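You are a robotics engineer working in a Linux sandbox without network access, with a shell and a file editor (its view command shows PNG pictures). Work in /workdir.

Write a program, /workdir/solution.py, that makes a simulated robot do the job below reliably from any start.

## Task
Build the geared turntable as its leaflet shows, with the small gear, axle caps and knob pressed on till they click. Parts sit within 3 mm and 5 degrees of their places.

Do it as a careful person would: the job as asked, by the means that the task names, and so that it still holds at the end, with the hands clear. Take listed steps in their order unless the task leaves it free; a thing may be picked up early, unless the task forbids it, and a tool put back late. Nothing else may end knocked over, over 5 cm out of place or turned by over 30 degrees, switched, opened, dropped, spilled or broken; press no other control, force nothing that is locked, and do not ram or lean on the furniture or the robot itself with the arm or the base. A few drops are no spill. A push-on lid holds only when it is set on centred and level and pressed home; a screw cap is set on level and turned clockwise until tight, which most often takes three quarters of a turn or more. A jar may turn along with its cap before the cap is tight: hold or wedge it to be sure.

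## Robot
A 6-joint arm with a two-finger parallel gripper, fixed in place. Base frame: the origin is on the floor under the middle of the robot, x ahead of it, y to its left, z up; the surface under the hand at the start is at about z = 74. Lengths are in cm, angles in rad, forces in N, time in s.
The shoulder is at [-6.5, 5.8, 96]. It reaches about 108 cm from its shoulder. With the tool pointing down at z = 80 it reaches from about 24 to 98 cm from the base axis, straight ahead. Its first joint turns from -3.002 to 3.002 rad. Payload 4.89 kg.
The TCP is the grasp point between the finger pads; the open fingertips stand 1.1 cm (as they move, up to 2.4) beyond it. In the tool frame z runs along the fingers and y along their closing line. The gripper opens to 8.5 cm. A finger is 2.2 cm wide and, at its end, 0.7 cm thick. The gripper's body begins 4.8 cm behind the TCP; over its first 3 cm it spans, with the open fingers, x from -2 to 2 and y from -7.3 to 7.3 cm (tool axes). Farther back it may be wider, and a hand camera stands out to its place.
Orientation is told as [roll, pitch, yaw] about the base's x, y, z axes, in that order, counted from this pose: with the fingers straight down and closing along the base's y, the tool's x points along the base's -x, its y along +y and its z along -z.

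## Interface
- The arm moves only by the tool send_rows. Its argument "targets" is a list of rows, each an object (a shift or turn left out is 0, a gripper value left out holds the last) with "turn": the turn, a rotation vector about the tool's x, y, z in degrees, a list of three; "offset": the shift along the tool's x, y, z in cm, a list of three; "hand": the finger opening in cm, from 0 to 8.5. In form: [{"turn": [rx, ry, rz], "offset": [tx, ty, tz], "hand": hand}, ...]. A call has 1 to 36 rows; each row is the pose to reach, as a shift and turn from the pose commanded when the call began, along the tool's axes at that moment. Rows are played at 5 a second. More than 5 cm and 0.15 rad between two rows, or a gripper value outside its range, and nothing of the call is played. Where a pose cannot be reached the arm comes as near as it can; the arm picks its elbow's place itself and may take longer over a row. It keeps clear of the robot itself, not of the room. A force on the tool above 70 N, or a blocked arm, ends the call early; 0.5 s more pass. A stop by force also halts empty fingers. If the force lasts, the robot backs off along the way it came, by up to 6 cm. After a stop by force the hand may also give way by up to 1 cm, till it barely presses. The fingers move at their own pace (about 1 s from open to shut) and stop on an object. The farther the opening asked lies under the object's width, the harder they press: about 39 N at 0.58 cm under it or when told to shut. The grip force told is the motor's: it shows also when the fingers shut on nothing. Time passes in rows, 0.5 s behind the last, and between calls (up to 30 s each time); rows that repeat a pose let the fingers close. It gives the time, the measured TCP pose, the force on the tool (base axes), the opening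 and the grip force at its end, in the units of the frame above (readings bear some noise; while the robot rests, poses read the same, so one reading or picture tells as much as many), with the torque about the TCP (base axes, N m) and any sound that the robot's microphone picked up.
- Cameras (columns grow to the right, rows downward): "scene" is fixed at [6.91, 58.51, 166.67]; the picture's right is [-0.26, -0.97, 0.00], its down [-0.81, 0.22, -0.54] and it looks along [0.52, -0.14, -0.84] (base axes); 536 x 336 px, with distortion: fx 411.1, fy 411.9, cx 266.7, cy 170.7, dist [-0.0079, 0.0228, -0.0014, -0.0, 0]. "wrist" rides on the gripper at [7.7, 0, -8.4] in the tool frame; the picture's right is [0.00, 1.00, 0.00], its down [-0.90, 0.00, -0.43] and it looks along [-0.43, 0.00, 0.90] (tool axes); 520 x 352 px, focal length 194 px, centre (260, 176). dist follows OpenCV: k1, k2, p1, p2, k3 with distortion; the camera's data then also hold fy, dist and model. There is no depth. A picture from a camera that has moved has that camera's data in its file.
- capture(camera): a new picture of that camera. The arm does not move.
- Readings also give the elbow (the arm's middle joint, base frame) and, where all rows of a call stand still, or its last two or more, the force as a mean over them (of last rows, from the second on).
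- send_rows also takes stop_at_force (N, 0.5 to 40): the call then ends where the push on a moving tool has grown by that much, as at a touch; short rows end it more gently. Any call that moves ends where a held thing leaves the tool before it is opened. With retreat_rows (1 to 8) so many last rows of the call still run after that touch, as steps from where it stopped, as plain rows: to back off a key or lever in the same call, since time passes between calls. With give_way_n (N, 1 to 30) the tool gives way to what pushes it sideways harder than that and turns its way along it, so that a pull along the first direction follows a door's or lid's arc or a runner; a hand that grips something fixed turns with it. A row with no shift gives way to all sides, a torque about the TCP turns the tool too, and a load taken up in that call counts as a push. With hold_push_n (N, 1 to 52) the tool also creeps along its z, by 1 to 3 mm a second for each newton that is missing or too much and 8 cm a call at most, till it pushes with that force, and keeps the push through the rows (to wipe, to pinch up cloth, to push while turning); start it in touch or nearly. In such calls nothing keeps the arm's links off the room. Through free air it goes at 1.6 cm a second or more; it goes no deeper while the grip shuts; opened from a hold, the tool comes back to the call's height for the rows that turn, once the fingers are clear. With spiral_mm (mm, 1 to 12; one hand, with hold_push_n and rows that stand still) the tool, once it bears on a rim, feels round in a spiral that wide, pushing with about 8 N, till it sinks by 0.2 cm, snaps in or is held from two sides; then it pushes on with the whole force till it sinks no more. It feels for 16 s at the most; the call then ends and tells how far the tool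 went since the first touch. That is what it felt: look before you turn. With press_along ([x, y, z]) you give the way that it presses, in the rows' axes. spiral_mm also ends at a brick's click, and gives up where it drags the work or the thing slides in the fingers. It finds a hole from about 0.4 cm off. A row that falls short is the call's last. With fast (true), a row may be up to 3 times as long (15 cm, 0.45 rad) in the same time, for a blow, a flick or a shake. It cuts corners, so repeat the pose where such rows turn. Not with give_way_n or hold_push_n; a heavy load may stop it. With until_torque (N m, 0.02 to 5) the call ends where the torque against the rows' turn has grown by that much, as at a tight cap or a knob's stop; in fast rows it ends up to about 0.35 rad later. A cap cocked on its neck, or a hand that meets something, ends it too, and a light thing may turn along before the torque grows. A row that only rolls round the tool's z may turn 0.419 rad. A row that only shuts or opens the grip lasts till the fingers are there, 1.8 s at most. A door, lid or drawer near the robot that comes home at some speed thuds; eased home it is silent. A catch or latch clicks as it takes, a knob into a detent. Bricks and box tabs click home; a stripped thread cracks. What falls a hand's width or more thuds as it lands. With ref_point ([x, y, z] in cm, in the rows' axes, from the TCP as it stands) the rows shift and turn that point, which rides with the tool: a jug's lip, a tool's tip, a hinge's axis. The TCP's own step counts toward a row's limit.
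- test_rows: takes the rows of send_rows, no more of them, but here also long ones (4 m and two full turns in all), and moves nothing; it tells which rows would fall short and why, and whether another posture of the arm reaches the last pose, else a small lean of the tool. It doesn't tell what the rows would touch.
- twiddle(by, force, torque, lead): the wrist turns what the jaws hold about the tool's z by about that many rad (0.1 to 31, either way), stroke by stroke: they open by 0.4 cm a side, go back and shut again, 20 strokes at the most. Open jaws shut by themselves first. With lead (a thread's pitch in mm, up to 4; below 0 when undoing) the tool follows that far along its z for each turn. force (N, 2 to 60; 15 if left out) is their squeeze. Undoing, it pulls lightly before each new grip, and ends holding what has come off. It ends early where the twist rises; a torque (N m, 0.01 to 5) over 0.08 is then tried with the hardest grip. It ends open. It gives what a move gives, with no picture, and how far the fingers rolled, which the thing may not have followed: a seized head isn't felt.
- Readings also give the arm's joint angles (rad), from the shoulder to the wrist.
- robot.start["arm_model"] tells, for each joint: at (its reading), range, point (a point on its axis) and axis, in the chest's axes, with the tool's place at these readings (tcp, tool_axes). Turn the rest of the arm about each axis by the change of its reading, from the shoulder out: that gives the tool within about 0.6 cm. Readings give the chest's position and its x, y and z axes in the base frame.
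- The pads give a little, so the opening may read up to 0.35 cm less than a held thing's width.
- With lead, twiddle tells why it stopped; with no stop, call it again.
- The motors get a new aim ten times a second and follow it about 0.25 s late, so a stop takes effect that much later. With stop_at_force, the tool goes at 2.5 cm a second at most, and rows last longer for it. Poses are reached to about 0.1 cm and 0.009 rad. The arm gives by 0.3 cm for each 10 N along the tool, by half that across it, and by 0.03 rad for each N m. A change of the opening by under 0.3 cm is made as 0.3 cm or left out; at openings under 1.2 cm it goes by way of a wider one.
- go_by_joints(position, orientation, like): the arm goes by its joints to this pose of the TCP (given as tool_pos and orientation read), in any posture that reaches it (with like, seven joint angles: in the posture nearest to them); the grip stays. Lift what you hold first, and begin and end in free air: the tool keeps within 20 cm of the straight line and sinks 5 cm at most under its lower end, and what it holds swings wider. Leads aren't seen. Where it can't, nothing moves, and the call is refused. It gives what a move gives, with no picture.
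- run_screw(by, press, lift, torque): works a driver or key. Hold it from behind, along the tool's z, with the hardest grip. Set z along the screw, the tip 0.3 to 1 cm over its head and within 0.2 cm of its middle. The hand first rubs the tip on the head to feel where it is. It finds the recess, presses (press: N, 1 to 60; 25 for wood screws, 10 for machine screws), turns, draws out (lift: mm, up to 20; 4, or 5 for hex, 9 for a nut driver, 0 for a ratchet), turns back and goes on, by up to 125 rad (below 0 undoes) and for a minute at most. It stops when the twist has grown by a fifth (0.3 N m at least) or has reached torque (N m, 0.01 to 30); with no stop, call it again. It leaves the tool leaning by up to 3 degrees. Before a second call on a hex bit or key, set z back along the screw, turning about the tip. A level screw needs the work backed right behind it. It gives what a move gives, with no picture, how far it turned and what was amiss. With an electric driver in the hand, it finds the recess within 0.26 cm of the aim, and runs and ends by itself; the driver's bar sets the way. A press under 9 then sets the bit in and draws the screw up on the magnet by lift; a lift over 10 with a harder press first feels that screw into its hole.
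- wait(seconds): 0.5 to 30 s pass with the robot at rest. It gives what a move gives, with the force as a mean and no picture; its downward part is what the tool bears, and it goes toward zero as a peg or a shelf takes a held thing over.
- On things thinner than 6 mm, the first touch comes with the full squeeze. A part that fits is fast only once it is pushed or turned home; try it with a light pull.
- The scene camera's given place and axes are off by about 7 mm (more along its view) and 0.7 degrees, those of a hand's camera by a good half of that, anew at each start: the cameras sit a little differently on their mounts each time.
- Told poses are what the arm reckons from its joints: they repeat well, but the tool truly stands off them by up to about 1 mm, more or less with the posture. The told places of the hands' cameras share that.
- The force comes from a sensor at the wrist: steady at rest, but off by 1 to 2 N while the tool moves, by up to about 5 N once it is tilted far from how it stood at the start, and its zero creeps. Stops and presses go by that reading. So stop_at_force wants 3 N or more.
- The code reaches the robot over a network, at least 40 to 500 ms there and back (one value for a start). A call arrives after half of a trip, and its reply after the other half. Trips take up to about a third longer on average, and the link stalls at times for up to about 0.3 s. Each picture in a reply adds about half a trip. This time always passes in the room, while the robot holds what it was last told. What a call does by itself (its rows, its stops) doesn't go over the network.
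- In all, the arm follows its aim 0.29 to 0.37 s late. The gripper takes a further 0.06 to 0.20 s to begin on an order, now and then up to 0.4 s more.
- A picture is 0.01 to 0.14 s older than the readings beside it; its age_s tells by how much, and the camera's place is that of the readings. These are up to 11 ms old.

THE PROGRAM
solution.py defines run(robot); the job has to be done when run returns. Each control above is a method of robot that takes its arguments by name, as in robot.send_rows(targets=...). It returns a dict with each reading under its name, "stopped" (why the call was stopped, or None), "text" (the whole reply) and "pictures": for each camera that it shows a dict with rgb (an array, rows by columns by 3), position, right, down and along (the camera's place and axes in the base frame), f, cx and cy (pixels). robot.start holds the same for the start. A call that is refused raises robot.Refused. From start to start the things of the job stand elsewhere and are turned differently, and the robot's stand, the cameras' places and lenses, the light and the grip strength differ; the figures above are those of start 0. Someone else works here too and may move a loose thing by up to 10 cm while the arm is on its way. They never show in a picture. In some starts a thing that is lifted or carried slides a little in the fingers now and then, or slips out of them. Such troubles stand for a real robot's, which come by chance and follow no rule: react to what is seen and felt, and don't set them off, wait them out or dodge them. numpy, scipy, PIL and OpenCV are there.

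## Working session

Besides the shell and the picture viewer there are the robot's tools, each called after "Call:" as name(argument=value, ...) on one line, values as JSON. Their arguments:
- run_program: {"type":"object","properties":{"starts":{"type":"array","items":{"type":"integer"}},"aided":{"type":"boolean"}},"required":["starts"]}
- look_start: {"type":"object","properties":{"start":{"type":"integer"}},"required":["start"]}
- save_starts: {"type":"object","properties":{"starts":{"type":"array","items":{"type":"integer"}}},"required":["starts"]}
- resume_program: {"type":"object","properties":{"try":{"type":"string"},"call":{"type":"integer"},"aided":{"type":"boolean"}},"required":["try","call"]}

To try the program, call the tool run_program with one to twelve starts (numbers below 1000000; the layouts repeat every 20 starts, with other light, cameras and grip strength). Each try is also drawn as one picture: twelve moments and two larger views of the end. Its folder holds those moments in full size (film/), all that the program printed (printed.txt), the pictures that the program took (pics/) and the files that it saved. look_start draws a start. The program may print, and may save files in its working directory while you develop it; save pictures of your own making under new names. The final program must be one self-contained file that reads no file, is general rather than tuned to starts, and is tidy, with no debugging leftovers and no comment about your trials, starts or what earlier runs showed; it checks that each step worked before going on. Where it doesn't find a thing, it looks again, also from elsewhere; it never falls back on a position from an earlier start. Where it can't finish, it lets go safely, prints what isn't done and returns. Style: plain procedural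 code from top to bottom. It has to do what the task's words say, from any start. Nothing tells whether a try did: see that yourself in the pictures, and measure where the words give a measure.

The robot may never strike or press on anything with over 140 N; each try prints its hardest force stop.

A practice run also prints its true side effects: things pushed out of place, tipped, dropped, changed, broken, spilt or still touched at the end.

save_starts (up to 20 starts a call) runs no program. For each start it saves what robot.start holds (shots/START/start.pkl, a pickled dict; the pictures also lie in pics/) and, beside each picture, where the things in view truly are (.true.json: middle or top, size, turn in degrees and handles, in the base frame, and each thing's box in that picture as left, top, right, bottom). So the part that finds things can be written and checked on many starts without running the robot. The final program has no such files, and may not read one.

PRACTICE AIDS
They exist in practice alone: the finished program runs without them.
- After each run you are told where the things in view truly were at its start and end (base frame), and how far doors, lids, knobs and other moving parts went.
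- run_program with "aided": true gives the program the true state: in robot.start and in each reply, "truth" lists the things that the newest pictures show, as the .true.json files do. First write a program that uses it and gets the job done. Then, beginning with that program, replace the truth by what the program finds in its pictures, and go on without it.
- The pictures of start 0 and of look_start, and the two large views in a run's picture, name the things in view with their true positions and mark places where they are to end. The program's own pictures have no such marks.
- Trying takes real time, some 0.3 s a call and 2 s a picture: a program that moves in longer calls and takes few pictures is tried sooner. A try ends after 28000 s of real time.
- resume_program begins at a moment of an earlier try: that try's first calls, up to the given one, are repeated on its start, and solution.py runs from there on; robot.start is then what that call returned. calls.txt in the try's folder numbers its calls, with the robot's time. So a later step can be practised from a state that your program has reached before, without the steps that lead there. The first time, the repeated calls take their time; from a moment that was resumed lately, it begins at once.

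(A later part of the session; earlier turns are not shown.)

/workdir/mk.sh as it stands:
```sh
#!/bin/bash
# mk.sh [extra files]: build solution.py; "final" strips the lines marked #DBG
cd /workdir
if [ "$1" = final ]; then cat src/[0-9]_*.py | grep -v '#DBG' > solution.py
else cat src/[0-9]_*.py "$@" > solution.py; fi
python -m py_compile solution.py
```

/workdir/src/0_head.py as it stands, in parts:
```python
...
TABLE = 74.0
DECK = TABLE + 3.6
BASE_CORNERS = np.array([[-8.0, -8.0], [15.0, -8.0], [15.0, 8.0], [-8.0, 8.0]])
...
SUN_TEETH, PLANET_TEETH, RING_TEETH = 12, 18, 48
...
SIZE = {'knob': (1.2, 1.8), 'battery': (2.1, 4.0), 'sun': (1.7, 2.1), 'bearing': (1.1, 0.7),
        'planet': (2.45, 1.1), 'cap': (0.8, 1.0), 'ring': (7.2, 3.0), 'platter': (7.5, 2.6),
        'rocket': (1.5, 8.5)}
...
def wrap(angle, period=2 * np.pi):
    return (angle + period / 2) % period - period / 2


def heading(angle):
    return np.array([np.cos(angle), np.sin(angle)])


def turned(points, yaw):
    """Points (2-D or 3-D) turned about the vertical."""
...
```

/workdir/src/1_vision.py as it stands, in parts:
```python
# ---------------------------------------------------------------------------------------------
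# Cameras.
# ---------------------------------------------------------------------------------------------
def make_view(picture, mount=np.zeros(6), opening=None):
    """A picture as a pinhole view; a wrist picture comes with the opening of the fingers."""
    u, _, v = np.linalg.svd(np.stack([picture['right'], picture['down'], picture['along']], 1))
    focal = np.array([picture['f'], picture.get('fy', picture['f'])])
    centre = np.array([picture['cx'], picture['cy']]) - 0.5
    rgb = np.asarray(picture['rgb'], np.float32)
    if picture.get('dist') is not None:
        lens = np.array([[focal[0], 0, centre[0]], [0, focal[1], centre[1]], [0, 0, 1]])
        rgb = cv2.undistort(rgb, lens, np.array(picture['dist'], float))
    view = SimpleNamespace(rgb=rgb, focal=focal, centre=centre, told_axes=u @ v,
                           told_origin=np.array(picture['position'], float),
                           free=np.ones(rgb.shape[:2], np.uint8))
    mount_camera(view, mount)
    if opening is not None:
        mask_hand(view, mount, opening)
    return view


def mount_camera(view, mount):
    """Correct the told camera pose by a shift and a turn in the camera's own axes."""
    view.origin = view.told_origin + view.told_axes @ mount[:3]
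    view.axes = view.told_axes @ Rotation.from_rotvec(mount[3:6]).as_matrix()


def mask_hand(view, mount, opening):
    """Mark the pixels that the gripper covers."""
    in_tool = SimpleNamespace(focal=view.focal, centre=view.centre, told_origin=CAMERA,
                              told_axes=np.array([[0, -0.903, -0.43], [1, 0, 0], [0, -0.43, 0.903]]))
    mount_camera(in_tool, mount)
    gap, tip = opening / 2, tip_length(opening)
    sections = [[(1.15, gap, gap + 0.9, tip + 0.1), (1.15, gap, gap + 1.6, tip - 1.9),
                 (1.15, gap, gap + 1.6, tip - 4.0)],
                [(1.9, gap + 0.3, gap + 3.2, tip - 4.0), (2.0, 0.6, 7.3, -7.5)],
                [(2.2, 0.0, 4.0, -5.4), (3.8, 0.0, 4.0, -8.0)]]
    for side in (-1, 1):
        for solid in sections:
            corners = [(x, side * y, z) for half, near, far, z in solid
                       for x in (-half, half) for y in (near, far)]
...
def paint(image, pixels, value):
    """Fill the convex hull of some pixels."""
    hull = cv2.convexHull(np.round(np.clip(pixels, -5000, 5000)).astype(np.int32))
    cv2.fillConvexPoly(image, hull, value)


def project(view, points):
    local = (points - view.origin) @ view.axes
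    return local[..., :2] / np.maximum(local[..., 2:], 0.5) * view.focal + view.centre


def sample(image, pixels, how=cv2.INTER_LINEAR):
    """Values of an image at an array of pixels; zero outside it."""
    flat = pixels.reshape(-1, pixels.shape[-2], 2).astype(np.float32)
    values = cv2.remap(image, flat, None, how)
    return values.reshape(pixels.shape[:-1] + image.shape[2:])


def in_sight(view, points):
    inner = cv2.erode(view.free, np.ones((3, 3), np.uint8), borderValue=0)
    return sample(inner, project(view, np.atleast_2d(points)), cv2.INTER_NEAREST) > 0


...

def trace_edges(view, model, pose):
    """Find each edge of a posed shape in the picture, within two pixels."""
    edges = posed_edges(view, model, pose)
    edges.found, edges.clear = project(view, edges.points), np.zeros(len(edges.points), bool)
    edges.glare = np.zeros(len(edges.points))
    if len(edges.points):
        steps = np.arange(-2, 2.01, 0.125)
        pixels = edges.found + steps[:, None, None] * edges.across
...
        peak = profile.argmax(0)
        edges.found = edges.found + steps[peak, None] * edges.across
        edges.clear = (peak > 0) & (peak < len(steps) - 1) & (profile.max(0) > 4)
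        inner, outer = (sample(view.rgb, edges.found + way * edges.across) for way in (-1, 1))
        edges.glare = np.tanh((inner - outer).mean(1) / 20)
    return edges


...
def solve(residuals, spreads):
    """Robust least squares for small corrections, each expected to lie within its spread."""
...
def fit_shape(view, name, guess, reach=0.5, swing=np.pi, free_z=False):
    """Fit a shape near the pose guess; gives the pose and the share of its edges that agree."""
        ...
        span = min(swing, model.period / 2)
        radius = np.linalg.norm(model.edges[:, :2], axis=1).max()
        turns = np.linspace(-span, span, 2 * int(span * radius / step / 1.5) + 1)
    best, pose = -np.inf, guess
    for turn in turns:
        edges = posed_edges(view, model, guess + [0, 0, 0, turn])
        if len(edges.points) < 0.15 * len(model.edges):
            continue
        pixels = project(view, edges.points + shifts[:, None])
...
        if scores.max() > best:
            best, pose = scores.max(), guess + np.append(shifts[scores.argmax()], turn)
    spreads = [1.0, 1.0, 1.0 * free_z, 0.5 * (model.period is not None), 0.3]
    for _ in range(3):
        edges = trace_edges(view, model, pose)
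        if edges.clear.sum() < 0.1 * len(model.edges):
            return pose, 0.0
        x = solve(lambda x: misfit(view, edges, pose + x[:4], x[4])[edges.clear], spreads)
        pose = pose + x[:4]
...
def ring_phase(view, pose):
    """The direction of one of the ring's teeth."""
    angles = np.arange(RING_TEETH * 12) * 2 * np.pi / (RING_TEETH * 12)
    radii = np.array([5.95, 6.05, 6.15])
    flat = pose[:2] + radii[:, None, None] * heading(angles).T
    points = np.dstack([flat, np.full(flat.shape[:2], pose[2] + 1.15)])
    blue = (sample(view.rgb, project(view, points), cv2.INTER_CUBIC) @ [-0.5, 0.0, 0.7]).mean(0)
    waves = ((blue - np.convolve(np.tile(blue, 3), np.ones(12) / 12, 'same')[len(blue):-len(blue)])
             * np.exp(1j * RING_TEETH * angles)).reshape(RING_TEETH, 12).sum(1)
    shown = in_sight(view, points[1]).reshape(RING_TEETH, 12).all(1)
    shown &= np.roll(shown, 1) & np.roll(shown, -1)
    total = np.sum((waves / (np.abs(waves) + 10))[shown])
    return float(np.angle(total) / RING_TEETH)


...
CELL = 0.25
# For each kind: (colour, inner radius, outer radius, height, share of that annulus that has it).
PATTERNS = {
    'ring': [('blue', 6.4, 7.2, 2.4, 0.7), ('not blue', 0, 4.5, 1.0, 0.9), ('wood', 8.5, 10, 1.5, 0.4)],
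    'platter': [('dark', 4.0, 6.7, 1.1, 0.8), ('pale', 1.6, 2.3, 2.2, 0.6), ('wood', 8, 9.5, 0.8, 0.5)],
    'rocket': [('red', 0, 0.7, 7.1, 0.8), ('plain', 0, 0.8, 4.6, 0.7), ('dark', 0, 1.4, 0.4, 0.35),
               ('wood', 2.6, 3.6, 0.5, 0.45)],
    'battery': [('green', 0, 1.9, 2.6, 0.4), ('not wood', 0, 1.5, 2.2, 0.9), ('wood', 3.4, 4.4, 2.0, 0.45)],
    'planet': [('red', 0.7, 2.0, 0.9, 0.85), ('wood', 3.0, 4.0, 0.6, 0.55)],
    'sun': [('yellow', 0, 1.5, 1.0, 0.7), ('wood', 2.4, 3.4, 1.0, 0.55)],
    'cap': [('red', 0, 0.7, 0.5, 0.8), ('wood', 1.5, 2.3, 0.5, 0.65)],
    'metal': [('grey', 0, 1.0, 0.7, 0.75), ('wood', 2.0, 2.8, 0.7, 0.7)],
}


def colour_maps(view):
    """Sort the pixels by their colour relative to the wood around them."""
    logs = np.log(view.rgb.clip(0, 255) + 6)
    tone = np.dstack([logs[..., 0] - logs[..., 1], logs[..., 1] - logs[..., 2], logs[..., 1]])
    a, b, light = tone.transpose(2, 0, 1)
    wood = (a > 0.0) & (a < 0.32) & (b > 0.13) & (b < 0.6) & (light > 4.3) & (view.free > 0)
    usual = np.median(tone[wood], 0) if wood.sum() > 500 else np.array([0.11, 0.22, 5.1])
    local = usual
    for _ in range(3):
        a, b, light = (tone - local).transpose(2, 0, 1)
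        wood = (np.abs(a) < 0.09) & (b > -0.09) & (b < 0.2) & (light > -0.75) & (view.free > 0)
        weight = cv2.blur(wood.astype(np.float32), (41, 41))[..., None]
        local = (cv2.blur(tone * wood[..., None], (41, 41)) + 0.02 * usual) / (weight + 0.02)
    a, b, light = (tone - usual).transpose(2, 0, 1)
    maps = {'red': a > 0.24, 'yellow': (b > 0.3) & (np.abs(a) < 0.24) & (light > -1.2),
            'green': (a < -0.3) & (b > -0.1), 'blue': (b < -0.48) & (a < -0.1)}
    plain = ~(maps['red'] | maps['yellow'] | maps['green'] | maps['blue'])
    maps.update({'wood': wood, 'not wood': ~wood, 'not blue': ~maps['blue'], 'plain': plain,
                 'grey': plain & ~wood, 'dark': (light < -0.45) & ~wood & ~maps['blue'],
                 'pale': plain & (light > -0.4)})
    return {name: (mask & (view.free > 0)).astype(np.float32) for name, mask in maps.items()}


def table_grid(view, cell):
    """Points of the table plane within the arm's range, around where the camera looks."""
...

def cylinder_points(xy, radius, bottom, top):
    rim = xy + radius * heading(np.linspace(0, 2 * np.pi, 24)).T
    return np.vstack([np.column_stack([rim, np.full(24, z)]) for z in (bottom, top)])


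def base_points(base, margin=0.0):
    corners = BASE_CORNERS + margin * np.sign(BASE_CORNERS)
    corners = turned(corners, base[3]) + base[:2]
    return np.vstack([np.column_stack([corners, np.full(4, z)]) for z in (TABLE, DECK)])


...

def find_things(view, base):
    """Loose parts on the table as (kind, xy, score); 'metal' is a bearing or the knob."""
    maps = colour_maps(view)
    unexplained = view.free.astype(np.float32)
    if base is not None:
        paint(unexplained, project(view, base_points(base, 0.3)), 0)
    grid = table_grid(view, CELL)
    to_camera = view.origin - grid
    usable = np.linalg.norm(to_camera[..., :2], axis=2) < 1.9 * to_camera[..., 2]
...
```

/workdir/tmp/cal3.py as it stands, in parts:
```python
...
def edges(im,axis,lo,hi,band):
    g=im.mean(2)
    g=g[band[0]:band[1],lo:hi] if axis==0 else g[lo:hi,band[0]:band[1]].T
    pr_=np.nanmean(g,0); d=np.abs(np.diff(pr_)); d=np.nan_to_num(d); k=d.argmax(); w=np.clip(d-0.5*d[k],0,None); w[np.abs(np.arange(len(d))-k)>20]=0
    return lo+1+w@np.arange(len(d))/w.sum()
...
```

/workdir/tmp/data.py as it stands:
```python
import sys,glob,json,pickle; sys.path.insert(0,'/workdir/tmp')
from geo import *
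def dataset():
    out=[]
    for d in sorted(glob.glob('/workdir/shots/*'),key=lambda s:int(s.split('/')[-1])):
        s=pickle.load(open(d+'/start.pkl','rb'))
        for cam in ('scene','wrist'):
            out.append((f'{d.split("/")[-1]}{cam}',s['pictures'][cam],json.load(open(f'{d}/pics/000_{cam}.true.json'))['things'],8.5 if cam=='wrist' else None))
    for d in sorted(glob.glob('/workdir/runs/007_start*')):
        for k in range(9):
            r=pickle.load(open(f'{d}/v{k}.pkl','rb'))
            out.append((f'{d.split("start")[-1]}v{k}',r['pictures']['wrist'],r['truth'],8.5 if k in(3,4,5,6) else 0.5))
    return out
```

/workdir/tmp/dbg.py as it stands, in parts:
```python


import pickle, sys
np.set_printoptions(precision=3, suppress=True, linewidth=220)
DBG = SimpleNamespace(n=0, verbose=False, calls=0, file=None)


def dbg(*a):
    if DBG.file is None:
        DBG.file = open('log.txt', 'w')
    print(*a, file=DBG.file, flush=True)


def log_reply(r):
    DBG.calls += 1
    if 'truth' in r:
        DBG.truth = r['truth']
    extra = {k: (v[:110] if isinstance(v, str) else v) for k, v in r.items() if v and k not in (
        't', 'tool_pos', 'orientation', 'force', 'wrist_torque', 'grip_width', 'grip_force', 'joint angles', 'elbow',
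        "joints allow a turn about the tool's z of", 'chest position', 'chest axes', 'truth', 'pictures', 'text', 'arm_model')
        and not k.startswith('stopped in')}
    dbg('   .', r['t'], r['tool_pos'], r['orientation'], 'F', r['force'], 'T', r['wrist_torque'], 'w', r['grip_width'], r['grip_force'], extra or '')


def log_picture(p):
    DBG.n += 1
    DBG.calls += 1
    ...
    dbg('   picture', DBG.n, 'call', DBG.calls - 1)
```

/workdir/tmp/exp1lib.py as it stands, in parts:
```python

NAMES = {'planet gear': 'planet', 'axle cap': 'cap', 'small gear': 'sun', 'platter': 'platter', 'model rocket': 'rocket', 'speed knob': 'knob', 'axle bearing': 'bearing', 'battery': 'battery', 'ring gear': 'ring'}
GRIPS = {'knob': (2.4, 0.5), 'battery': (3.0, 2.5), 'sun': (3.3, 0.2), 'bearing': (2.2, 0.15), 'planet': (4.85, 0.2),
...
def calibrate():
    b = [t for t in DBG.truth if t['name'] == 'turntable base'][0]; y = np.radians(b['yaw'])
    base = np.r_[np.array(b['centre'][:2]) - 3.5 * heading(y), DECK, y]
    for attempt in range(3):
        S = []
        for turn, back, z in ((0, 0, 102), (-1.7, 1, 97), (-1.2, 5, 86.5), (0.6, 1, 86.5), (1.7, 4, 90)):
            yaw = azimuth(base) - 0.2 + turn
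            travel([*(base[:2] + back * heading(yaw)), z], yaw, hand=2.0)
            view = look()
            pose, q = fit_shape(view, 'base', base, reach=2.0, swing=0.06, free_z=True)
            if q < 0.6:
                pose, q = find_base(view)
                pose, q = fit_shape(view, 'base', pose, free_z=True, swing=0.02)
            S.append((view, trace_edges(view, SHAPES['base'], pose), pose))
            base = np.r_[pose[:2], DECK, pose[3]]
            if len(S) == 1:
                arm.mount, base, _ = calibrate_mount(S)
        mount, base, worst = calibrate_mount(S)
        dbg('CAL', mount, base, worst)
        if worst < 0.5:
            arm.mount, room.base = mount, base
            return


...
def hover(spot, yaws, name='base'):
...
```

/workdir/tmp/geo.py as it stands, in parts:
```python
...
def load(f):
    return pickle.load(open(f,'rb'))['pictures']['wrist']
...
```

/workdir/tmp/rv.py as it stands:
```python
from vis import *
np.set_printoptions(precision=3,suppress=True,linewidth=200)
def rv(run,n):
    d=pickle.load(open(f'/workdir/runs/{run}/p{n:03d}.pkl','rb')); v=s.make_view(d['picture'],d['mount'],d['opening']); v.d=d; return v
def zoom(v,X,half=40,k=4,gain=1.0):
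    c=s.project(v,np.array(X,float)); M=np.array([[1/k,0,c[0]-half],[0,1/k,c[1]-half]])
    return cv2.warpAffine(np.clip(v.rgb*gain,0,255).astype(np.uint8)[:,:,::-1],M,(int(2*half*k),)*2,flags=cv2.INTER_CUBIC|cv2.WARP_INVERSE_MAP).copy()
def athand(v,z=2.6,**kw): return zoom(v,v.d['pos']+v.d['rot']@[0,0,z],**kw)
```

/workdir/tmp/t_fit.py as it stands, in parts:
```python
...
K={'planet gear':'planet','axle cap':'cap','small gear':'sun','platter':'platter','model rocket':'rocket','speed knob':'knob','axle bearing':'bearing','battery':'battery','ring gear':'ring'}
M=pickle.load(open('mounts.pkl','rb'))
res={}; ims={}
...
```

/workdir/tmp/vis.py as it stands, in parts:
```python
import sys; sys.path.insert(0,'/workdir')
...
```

```bash
cd /workdir
python - <<'E'
s=open('src/1_vision.py').read()
a=s.index("# ---------------------------------------------------------------------------------------------\n# Shapes:"); b=s.index("def trace_edges")
new='''# ---------------------------------------------------------------------------------------------
# Shapes: edge points with their outward normals. The tone of an edge tells whether its inner
# side is the lighter or the darker one, or that any change of colour will do.
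# ---------------------------------------------------------------------------------------------
LIGHT, DARK, ANY = 1, -1, 0


def outline(points, normals, z, tone, side):
    """Edge points; side 1 keeps those that face the camera, -1 those that face away."""
    return np.column_stack([points, np.full(len(points), z), normals,
                            np.tile([tone, side], (len(points), 1))])


def circle(radius, z, count=36, tone=ANY, side=0):
    normals = heading(np.arange(count) * 2 * np.pi / count).T
    return outline(radius * normals, normals, z, tone, side)


def polygon(corners, z, spacing, side=0):
    pieces = []
    for a, b in zip(corners, np.roll(corners, -1, 0)):
        length = np.linalg.norm(b - a)
        steps = np.arange(spacing, length - spacing / 2, spacing)[:, None] / length
        normal = np.array([b[1] - a[1], a[0] - b[0]]) / length
        pieces.append(outline(a + steps * (b - a), np.tile(normal, (len(steps), 1)), z, ANY, side))
    return np.vstack(pieces)


def square(width):
    return np.array([[-1, -1], [1, -1], [1, 1], [-1, 1]]) * width / 2


def toothed(teeth, root, tip, z, side=0):
    """The edge of a spur gear that has a tooth on its x axis."""
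    gap = heading(np.pi / teeth)
    points, normals = [(tip - 0.02, 0), root * gap], [(1, 0), gap]
    for depth, half, slope in ((0.12, 0.125, 0.45), (0.24, 0.17, 0.25), (0.36, 0.19, 0.05)):
        for sign in (-1, 1):
            points.append((tip - depth, sign * half))
            normals.append((np.sin(slope), sign * np.cos(slope)))
    angles = np.arange(teeth) * 2 * np.pi / teeth
    return np.vstack([outline(turned(points, a), turned(normals, a), z, ANY, side) for a in angles])


def shape(outlines, period=None, solids=()):
    """period: the turn after which it looks the same.

    solids: (teeth, root radius, tip radius, top) of the bodies that may hide its edges.
    """
    return SimpleNamespace(edges=np.vstack(outlines), period=period, solids=solids,
                           sizes=[len(o) for o in outlines],  #DBG
                           )


BASE_RIM = [polygon(BASE_CORNERS * 0.997, 0, 0.5, side=-1),
            polygon(BASE_CORNERS, TABLE - DECK, 1.0, side=1)]
SHAPES = {
    'base': shape(BASE_RIM + [circle(7.43, 0, 90, LIGHT), circle(7.22, 0, 90, DARK)], 2 * np.pi),
    'covered base': shape(BASE_RIM, 2 * np.pi),
    'knob': shape([circle(1.19, 1.74, 36, DARK, -1), circle(1.02, 1.8, 36, LIGHT),
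                   circle(1.19, 0.03, 36, DARK, 1)]),
    'battery': shape([polygon(square(3.0), 4.0, 0.3, side=-1), polygon(square(2.4), 4.0, 0.2),
                      polygon(square(3.0), 0.0, 0.3, side=1)], np.pi / 2),
    'sun': shape([toothed(SUN_TEETH, 1.17, 1.7, 1.15), toothed(SUN_TEETH, 1.17, 1.7, 0.0, side=1),
                  circle(0.9, 2.1, 48)], 2 * np.pi / SUN_TEETH,
                 [(SUN_TEETH, 1.17, 1.7, 1.15), (1, 0.95, 0.95, 2.1)]),
    'bearing': shape([circle(0.87, 0.7, 36, DARK), circle(0.6, 0.7, 28, LIGHT), circle(0.4, 0.7, 16)]),
    'planet': shape([toothed(PLANET_TEETH, 1.93, 2.45, 1.1), toothed(PLANET_TEETH, 1.93, 2.45, 0.0, side=1),
                     circle(0.45, 1.1, 24)], 2 * np.pi / PLANET_TEETH,
                    [(PLANET_TEETH, 1.93, 2.45, 1.1)]),
    'cap': shape([circle(0.79, 0.96, 48, side=-1), circle(0.79, 0.02, 48, side=1)]),
    'ring': shape([circle(7.2, 2.92, 120, side=-1), circle(7.2, 0.03, 120, side=1),
                   circle(6.45, 2.95, 120, side=1), circle(6.45, 2.95, 120, side=-1)]),
    'platter': shape([circle(7.07, 1.1, 120, DARK), circle(2.63, 1.1, 48, LIGHT)],
                     solids=[(1, 2.3, 2.3, 2.6)]),
    'rocket': shape([circle(1.5, 0.03, 48, side=1), circle(1.06, 6.3, 48, side=1)]),
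}


def posed_edges(view, model, pose):
    """The edges of a shape at pose (x, y, z, yaw) that the view shows, with normals in pixels."""
    local = model.edges[:, :3]
    points = turned(local, pose[3]) + pose[:3]
    to_camera = turned(view.origin - points, -pose[3])
    facing = np.sum(model.edges[:, 3:5] * to_camera[:, :2], 1)
    keep = (model.edges[:, 6] * facing >= 0) & in_sight(view, points)
    for teeth, root, tip, top in model.solids:
        rise = (top - local[:, 2]) / to_camera[:, 2]
        for share in (0.25, 0.5, 0.75, 1.0):
            x, y = (local[:, :2] + (share * rise)[:, None] * to_camera[:, :2]).T
            aside = tip * np.abs(wrap(np.arctan2(y, x), 2 * np.pi / teeth))
            keep &= (rise < 1e-3) | (np.hypot(x, y) > np.interp(aside, [0.08, 0.25], [tip, root]) - 0.03)
    tangents = turned(model.edges[:, [4, 3, 2]] * [-1, 1, 0], pose[3])
    along = project(view, points + 0.01 * tangents) - project(view, points)
    along /= np.linalg.norm(along, axis=1, keepdims=True) + 1e-9
    return SimpleNamespace(local=local[keep], points=points[keep], tone=model.edges[keep, 5],
                           along=along[keep], across=along[keep, ::-1] * [-1, 1],
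                           index=np.nonzero(keep)[0],  #DBG
                           )


def contrast(view, pixels, step, tone, how=cv2.INTER_LINEAR):
    """How much the colour changes over a step to both sides of some pixels."""
    change = sample(view.rgb, pixels - step, how) - sample(view.rgb, pixels + step, how)
    return np.where(tone == ANY, np.sqrt(np.mean(change ** 2, -1)), tone * change.mean(-1))


'''
s=s[:a]+new+s[b:]
s=s.replace("profile = contrast(view, pixels, edges, 0.7, cv2.INTER_CUBIC)","profile = contrast(view, pixels, 0.7 * edges.across, edges.tone, cv2.INTER_CUBIC)")
s=s.replace("np.tanh((inner - outer) @ LIGHT / 20)","np.tanh((inner - outer).mean(1) / 20)")
s=s.replace("""        pixels = project(view, edges.points + shifts[:, None])
        scores = np.tanh(contrast(view, pixels, edges, max(0.8, 0.6 * step / pixel)) / 25).mean(1)
""","""        pixels = project(view, edges.points + shifts[:, None])
        half = max(0.8, 0.6 * step / pixel)
        across = contrast(view, pixels, half * edges.across, edges.tone)
        along = contrast(view, pixels, half * edges.along, ANY)
        scores = ((across - along) / (np.abs(across) + along + 15)).mean(1)
""")
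s=s.replace("cv2.INTER_CUBIC) @ BLUE).mean(0)","cv2.INTER_CUBIC) @ [-0.5, 0.0, 0.7]).mean(0)")
open('src/1_vision.py','w').write(s)
E
./mk.sh tmp/dbg.py; cat > tmp/picks.py <<'E'
from rv import *
import re,glob
def picks(run):
    """(kind, [far,near,held,hover...] picture numbers, pose) from an exp1 log"""
    out=[]; cur=None; last=None
    for l in open(f'/workdir/runs/{run}/log.txt'):
        if l.startswith('PICK'): cur=[l.split()[1],[],None]
        if l.startswith('   picture'): last=int(l.split()[1])
        if l.startswith((' far',' near',' held')):
            cur[1].append(last); x=np.array(re.search(r'\[(.*?)\]',l).group(1).split(),float)
            if l.startswith(' near'): cur[2]=x
            if l.startswith(' held'): out.append(cur)
        if l.startswith(' in hand'): cur[1].append(last)
    return out
E
cat > tmp/t_dims.py <<'E'
from picks import *
runs=sys.argv[1].split(','); kinds=sys.argv[2].split(',')
for kind in kinds:
    m=s.SHAPES[kind]; gid=np.repeat(np.arange(len(m.sizes)),m.sizes); G=len(m.sizes); E0=m.edges.copy()
    items=[(r,ns,p) for r in runs for k,ns,p in picks(r) if k==kind]
    V=[[rv(r,n) for n in ns[:3]] for r,ns,p in items]
    P=[[s.fit_shape(v,kind,p,reach=.4,swing=.1)[0] for v in vs] for vs,(r,ns,p) in zip(V,items)]
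    dims=np.zeros((G,2))
    for it in range(4):
        T=[[s.trace_edges(v,m,p) for v,p in zip(vs,ps)] for vs,ps in zip(V,P)]
        def poses(x,i):
            y=x[2*G+6*i:][:6]; b=P[i][1]+[y[0],y[1],0,y[2]]
            return [b,b,b+np.r_[V[i][2].d['rot'][:2,1]*y[3],0,y[4]]],y[5]
        def res(x):
            o=[]
            for i,(vs,ts) in enumerate(zip(V,T)):
                ps,bl=poses(x,i)
                for v,e,p in zip(vs,ts,ps):
                    g=gid[e.index]; L=e.local+np.c_[m.edges[e.index,3:5]*x[:G][g][:,None],x[G:2*G][g]]
                    o.append((np.sum((s.project(v,s.turned(L,p[3])+p[:3])-e.found)*e.across,1)+bl*e.glare)[e.clear])
            return np.concatenate(o)
        x=s.solve(res,[.05]*G+[.05]*G+[.5,.5,.1*bool(m.period),.5,.1*bool(m.period),.3]*len(items))
        m.edges[:,:2]+=m.edges[:,3:5]*x[:G][gid][:,None]; m.edges[:,2]+=x[G:2*G][gid]; dims+=np.c_[x[:G],x[G:2*G]]
        P=[poses(x,i)[0] for i in range(len(items))]
    print(kind,len(items),'dr',dims[:,0],'dz',dims[:,1],'med res %.2f'%np.median(abs(res(x))),'q',np.array([[s.fit_shape(v,kind,p,reach=.2,swing=.03)[1] for v,p in zip(vs,ps)] for vs,ps in zip(V,P)]).mean(0))
E
cd tmp; python t_dims.py 010_start2,011_start6 knob,battery,sun,bearing,planet,cap,ring,platter,rocket
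```

```text
knob 2 dr [-0.03  -0.016 -0.032] dz [0.083 0.046 0.005] med res 0.17 q [0.986 0.986 0.965]
battery 2 dr [-0.014  0.007 -0.02 ] dz [-0.004  0.032  0.091] med res 0.17 q [0.944 0.95  0.896]
sun 2 dr [ 0.007 -0.019  0.003] dz [0.096 0.03  0.052] med res 0.21 q [0.781 0.781 0.762]
bearing 4 dr [ 0.014 -0.017 -0.008] dz [0.027 0.03  0.04 ] med res 0.14 q [0.812 0.828 0.846]
planet 4 dr [ 0.002 -0.016  0.027] dz [0.038 0.014 0.047] med res 0.20 q [0.836 0.896 0.887]
cap 4 dr [-0.02  -0.017] dz [0.046 0.   ] med res 0.16 q [0.901 1.    0.895]
ring 2 dr [-0.036 -0.01  -0.012  0.023] dz [ 0.018 -0.002  0.065  0.053] med res 0.22 q [0.822 0.862 0.834]
platter 2 dr [-0.007 -0.035] dz [0.089 0.085] med res 0.13 q [0.99  0.988 1.   ]
rocket 2 dr [-0.036  0.017] dz [-0.011 -0.13 ] med res 0.13 q [0.953 0.953 0.922]
```

```bash
cd /workdir; python - <<'E'
s=open('src/1_vision.py').read()
for a,b in [("circle(1.19, 1.74, 36, DARK, -1), circle(1.02, 1.8, 36, LIGHT)","circle(1.16, 1.8, 36, DARK, -1), circle(1.0, 1.82, 36, LIGHT)"),
("circle(1.19, 0.03, 36, DARK, 1)","circle(1.16, 0.0, 36, DARK, 1)"),("polygon(square(3.0), 4.0","polygon(square(2.98), 4.0"),("polygon(square(3.0), 0.0","polygon(square(2.96), 0.05"),
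("1.7, 1.15)","1.7, 1.2)"),("circle(0.87, 0.7, 36, DARK), circle(0.6,","circle(0.88, 0.7, 36, DARK), circle(0.59,"),("circle(0.45, 1.1, 24)","circle(0.47, 1.1, 24)"),
("circle(0.79, 0.96, 48, side=-1), circle(0.79, 0.02,","circle(0.77, 0.99, 48, side=-1), circle(0.77, 0.0,"),
("circle(7.2, 2.92, 120, side=-1), circle(7.2, 0.03, 120, side=1),\n                   circle(6.45, 2.95, 120, side=1), circle(6.45, 2.95, 120, side=-1)","circle(7.17, 2.92, 120, side=-1), circle(7.19, 0.0, 120, side=1),\n                   circle(6.45, 3.0, 120)"),
("circle(7.07, 1.1, 120, DARK), circle(2.63, 1.1,","circle(7.06, 1.15, 120, DARK), circle(2.6, 1.15,"),("circle(1.5, 0.03, 48, side=1), circle(1.06, 6.3,","circle(1.47, 0.0, 48, side=1), circle(1.08, 6.15,")]:
    assert a in s,a; s=s.replace(a,b)
open('src/1_vision.py','w').write(s)
E
./mk.sh tmp/dbg.py; cd tmp; cat > t_ih2.py <<'E'
from picks import *
for r in sys.argv[1].split(','):
  for k,ns,p in picks(r):
    if len(ns)==3: ns=ns+[ns[2]+3,ns[2]+6]
    V=[rv(r,n) for n in ns]; o=[]
    F=[s.fit_shape(v,k,p+[.2,.2,0,0],reach=1.2) for v in V[:3]]
    rot=V[2].d['rot']; off=rot.T@(F[2][0][:3]-V[2].d['pos']); yaw=lambda v:np.arctan2(-v.d['rot'][1,0],-v.d['rot'][0,0])
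    for v in V[3:]:
        g=np.r_[v.d['pos']+v.d['rot']@off,F[2][0][3]+yaw(v)-yaw(V[2])]; f,q=s.fit_shape(v,k,g,reach=.6,swing=.15)
        o.append('%s %.1f q%.2f'%((v.d['rot'].T@(f-g)[:3])[:2].round(2),np.degrees(f[3]-g[3]),q))
    print(k,'far/near-held',[(rot.T@(f-F[2][0])[:3])[0].round(2).item() for f,q in F[:2]],'y %.2f'%off[1],'q',[round(q,2) for f,q in F],' '.join(o))
E
python t_ih2.py 010_start2,011_start6
```

```text
bearing far/near-held [-0.05, -0.04] y -0.02 q [0.75, 0.82, 0.87] [ 0.02 -0.02] 0.0 q0.91 [-0.01 -0.01] 0.0 q0.63
sun far/near-held [0.01, 0.0] y -0.03 q [0.77, 0.74, 0.76] [-0.02 -0.03] -0.5 q0.78 [-0.01 -0.01] -0.2 q0.81
cap far/near-held [-0.01, -0.02] y -0.04 q [0.9, 1.0, 0.94] [0.03 0.  ] 0.0 q1.00 [0.   0.01] 0.0 q0.97
planet far/near-held [-0.02, -0.01] y -0.02 q [0.84, 0.88, 0.84] [-0.    0.01] 0.1 q0.82 [-0.02  0.  ] 0.0 q0.83
knob far/near-held [-0.03, 0.02] y -0.03 q [1.0, 1.0, 0.97] [ 0.03 -0.01] 0.0 q0.86 [0.48 0.04] 0.0 q0.45
battery far/near-held [-0.03, -0.05] y -0.02 q [0.96, 0.99, 0.87] [0.02 0.  ] -0.2 q0.76 [-0.   -0.04] -0.3 q0.85
ring far/near-held [-0.0, 0.0] y -6.79 q [0.82, 0.89, 0.82] [ 0.02 -0.03] 0.0 q0.80 [ 0.02 -0.03] 0.0 q0.79
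platter far/near-held [-0.02, -0.0] y -0.05 q [0.99, 0.96, 0.99] [0.01 0.03] 0.0 q0.97 [0.01 0.04] 0.0 q1.00
rocket far/near-held [0.03, 0.02] y -0.03 q [0.93, 0.93, 0.85] [ 0.03 -0.01] 0.0 q0.97 [ 0.02 -0.01] 0.0 q0.97
knob far/near-held [0.04, 0.03] y -0.00 q [0.97, 0.97, 0.97] [-0.02 -0.  ] 0.0 q0.98
battery far/near-held [0.02, 0.02] y -0.01 q [0.96, 0.85, 1.0] [ 0.03 -0.01] -0.4 q0.59
sun far/near-held [0.03, 0.04] y -0.01 q [0.81, 0.77, 0.69] [0.01 0.01] -0.1 q0.82
bearing far/near-held [0.04, 0.01] y 0.00 q [0.97, 1.0, 0.97] [ 0.02 -0.02] 0.0 q0.96
bearing far/near-held [-0.01, 0.01] y -0.01 q [0.75, 0.78, 0.75] [-0.01  0.02] 0.0 q0.74
bearing far/near-held [0.04, 0.04] y -0.02 q [0.76, 0.78, 0.85] [-0.01  0.02] 0.0 q0.99
planet far/near-held [0.04, -0.01] y -0.01 q [0.84, 0.86, 0.88] [ 0.   -0.01] -0.2 q0.81
planet far/near-held [0.0, -0.04] y -0.01 q [0.81, 0.86, 0.88] [-0.02 -0.  ] 0.1 q0.78
planet far/near-held [0.0, -0.0] y -0.01 q [0.86, 0.89, 0.88] [-0.01  0.01] -0.1 q0.76
cap far/near-held [-0.01, 0.01] y -0.00 q [0.9, 1.0, 0.81] [-0.03 -0.03] 0.0 q0.89
cap far/near-held [0.02, -0.01] y 0.01 q [0.92, 1.0, 0.93] [-0.03  0.  ] 0.0 q0.87
cap far/near-held [0.01, -0.02] y -0.02 q [0.9, 1.0, 0.93] [-0.02  0.01] 0.0 q1.00
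ring far/near-held [0.08, 0.06] y -6.76 q [0.84, 0.79, 0.78] [0.03 0.01] 0.0 q0.67
platter far/near-held [0.02, 0.03] y -0.02 q [0.99, 1.0, 0.99] [-0.   -0.01] 0.0 q0.88
rocket far/near-held [0.0, -0.01] y 0.03 q [0.95, 0.98, 0.97] [ 0.06 -0.03] 0.0 q0.76
```

```bash
cd /workdir
python - <<'E'
s=open('src/1_vision.py').read()
a=s.index("def find_things")
s=s[:a]+'''def pattern_score(view, grid, maps, unexplained, pattern):
    """How well the table around each grid point shows a pattern; zero where it doesn't."""
    least, total = np.inf, 0.0
    for colour, inner, outer, z, share in pattern:
        ticks = CELL * np.arange(-int(outer / CELL), int(outer / CELL) + 1)
        radius = np.hypot(*np.meshgrid(ticks, ticks))
        kernel = ((radius >= inner) & (radius <= outer)).astype(np.float32)
        kernel /= kernel.sum()
        pixels = project(view, grid + [0, 0, z])
        shown = cv2.filter2D(sample(unexplained, pixels), -1, kernel)
        has = cv2.filter2D(sample(maps[colour] * unexplained, pixels), -1, kernel)
        has /= np.maximum(shown, 0.6 if colour == 'wood' or outer > 3 else 0.85)
        least, total = np.minimum(least, has / share), total + has
    return np.where(least > 0.85, total, 0)


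def find_parts(view):
    """The loose parts that stand on the table in this view, as (kind, pose)."""
    maps = colour_maps(view)
    unexplained = cv2.erode(view.free, np.ones((5, 5), np.uint8)).astype(np.float32)
    grid = table_grid(view, CELL)
    to_camera = view.origin - grid
    usable = np.linalg.norm(to_camera[..., :2], axis=2) < 1.5 * to_camera[..., 2]
    found = []
    for kinds, pattern in PATTERNS.items():
        score = pattern_score(view, grid, maps, unexplained, pattern) * usable
        for _ in range(10):
            peak = np.unravel_index(score.argmax(), score.shape)
            if score[peak] <= 0:
                break
            near = np.linalg.norm(grid - grid[peak], axis=2) < 1.5 * SIZE[kinds[0]][0]
            guess = [*grid[near & (score > 0.97 * score[peak])].mean(0), 0.0]
            score[near] = 0
            fits = {kind: fit_shape(view, kind, guess, reach=1.2) for kind in kinds}
            kind = max(fits, key=lambda k: fits[k][1])
            pose, quality = fits[kind]
            log_candidate(kind, pose, quality)  #DBG
            if quality > GOOD_FIT:
                found.append((kind, pose))
                paint(unexplained, project(view, body_points(kind, pose, 0.2)), 0)
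    return found
'''
a=s.index("PATTERNS = {"); b=s.index("def colour_maps")
s=s[:a]+'''PATTERNS = {
    ('ring',): [('blue', 6.4, 7.2, 2.4, 0.6), ('not blue', 0, 4.5, 1.0, 0.85), ('wood', 8.5, 10, 1.5, 0.4)],
    ('platter',): [('dark', 4.0, 6.7, 1.1, 0.7), ('pale', 1.6, 2.3, 2.2, 0.6), ('wood', 8, 9.5, 0.8, 0.5)],
    ('rocket',): [('red', 0, 0.7, 7.1, 0.8), ('plain', 0, 0.8, 4.6, 0.7), ('dark', 0, 1.4, 0.4, 0.35),
                  ('wood', 2.6, 3.6, 0.5, 0.45)],
    ('battery',): [('green', 0, 1.9, 2.6, 0.4), ('not wood', 0, 1.5, 2.2, 0.9), ('wood', 3.4, 4.4, 2.0, 0.45)],
    ('planet',): [('red', 0.7, 2.0, 0.9, 0.85), ('wood', 3.0, 4.0, 0.6, 0.55)],
    ('sun',): [('yellow', 0, 1.5, 1.0, 0.6), ('wood', 2.4, 3.4, 1.0, 0.55)],
    ('cap',): [('red', 0, 0.7, 0.5, 0.8), ('wood', 1.5, 2.3, 0.5, 0.65)],
    ('knob', 'bearing'): [('grey', 0, 1.0, 0.7, 0.7), ('wood', 2.0, 2.8, 0.7, 0.7)],
}


'''+s[b:]
s=s.replace("# For each kind: (colour, inner radius, outer radius, height, share of that annulus that has it).","# For kinds that look alike: (colour, inner radius, outer radius, height, share that has the colour).")
a=s.index("def cylinder_points"); b=s.index("def base_points")
s=s[:a]+'''def body_points(kind, pose, margin=0.0):
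    """Points on a cylinder around a part."""
    radius, height = SIZE[kind]
    rim = pose[:2] + (radius + margin) * heading(np.linspace(0, 2 * np.pi, 24)).T
    return np.vstack([np.column_stack([rim, np.full(24, pose[2] + z)]) for z in (0, height)])


'''+s[b:]
s=s.replace("LIGHT, DARK, ANY = 1, -1, 0\n","LIGHT, DARK, ANY = 1, -1, 0\nGOOD_FIT = 0.55\n")
open('src/1_vision.py','w').write(s)
open('tmp/dbg.py','a').write('''

def log_candidate(kind, pose, quality):
    DBG.cands = getattr(DBG, 'cands', []) + [(kind, pose, quality)]
''')
E
./mk.sh tmp/dbg.py; cd tmp; cat > t_find.py <<'E'
import time
from vis import *
from data import *
from collections import Counter,defaultdict
np.set_printoptions(precision=2,suppress=True,linewidth=200)
K={'planet gear':'planet','axle cap':'cap','small gear':'sun','platter':'platter','model rocket':'rocket','speed knob':'knob','axle bearing':'bearing','battery':'battery','ring gear':'ring'}
M=pickle.load(open('mounts.pkl','rb'))
tq=defaultdict(list);fq=defaultdict(list);fn=Counter(); tf=0;N=0; ims=[]; miss=[]
for name,p,T,w in dataset():
    if w is None: continue
    v=s.make_view(p,M[int(name.split('v')[0])] if 'v' in name and not name.startswith('13') else np.zeros(6),w)
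    for b in [t for t in T if t['name']=='turntable base']:
        y=np.radians(b['yaw']); s.paint(v.free,s.project(v,s.base_points(np.r_[np.array(b['centre'][:2])-3.5*s.heading(y),s.DECK,y],.4)),0)
    s.DBG.cands=[]; t0=time.time(); F=s.find_parts(v); tf+=time.time()-t0; N+=1; used=set()
    def cr(X,txt):
        c=s.project(v,np.array(X)); im=cv2.warpAffine(p['rgb'][:,:,::-1],np.array([[.4,0,c[0]-24],[0,.4,c[1]-24]]),(120,120),flags=cv2.INTER_CUBIC|cv2.WARP_INVERSE_MAP).copy(); cv2.putText(im,txt,(1,11),0,.38,(0,255,0)); return im
    for k,f,q in s.DBG.cands:
        d=[(np.linalg.norm(f[:2]-t['centre'][:2]),i) for i,t in enumerate(T) if K.get(t['name'])==k]
        if d and min(d)[0]<1.5:
            tq[k].append(q)
            if q>s.GOOD_FIT: used.add(min(d)[1])
        else:
            fq[k].append(q)
            if q>s.GOOD_FIT: ims.append(cr(f[:3],f'{name} {k} {q:.2f}'))
    for i,t in enumerate(T):
        k=K.get(t['name'])
        if k and i not in used and s.in_sight(v,s.body_points(k,np.r_[t['centre'][:2],74],.5)).all() and np.linalg.norm(v.origin[:2]-t['centre'][:2])<1.2*(v.origin[2]-74):
            fn[k]+=1; miss.append(cr(t['centre'],f'MISS {name} {k}'))
for k in tq: print(k,'true',len(tq[k]),np.percentile(tq[k],[0,5,50]),'false',len(fq[k]),np.sort(fq[k])[-4:],'missed',fn[k])
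print(tf/N); cv2.imwrite('a.png',grid(ims[:36]+miss[:36],12))
E
python t_find.py; python - <<'E'
from data import *
for n,p,T,w in dataset():
    if n.endswith('scene'):
        b=[t for t in T if t['name']=='turntable base'][0]; az=lambda t:np.degrees(np.arctan2(t['centre'][1],t['centre'][0]-6))
        a=[az(t)-az(b) for t in T if t['size'][0]<16]; print('%d..%d'%(min(a),max(a)),end=' ')
seen=set()
for n,p,T,w in dataset():
    for t in T:
        k=n.replace('scene','v').replace('wrist','v').split('v')[0]
        if 'leaflet' in t['name'] and k not in seen:
            seen.add(k); print('\n',k,'r %.0f az %.0f'%(np.hypot(t['centre'][0]-6,t['centre'][1]),np.degrees(np.arctan2(t['centre'][1],t['centre'][0]-6))),t['yaw'],t['size'],end='')
print({t['name'] for n,p,T,w in dataset() for t in T})
E
```

```text
battery true 47 [0.36 0.45 0.64] false 2 [0.   0.61] missed 9
planet true 109 [0.48 0.52 0.67] false 1 [0.15] missed 12
sun true 46 [0.44 0.47 0.63] false 1 [0.3] missed 5
cap true 116 [0.92 0.96 1.  ] false 82 [0.6  0.62 0.67 1.  ] missed 2
bearing true 111 [0.39 0.47 0.75] false 143 [0.51 0.54 0.55 0.6 ] missed 15
platter true 39 [0.86 0.91 1.  ] false 2 [0.1  0.17] missed 0
ring true 27 [0.5  0.53 0.78] false 0 [] missed 0
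rocket true 37 [0.85 0.93 1.  ] false 22 [0.54 0.57 0.61 1.  ] missed 0
knob true 63 [0.47 0.52 0.79] false 164 [0.66 0.72 0.94 1.  ] missed 3
0.7480091297108195
-27..27 -22..37 -26..28 -32..28 -45..33 -33..33 -20..48 -29..35 -18..44 -19..38 -28..46 -16..46 -9..46 -25..30 -24..46 -28..38 -22..35 -20..39 -11..55 -8..43 
 3 r 106 az 38 -47.0 [42.0, 19.3, 26.5]{'speed knob', 'ring gear', 'platter', 'small gear', 'planet gear', 'axle bearing', 'model rocket', 'turntable base', 'battery', 'axle cap', 'turntable leaflet'}
```

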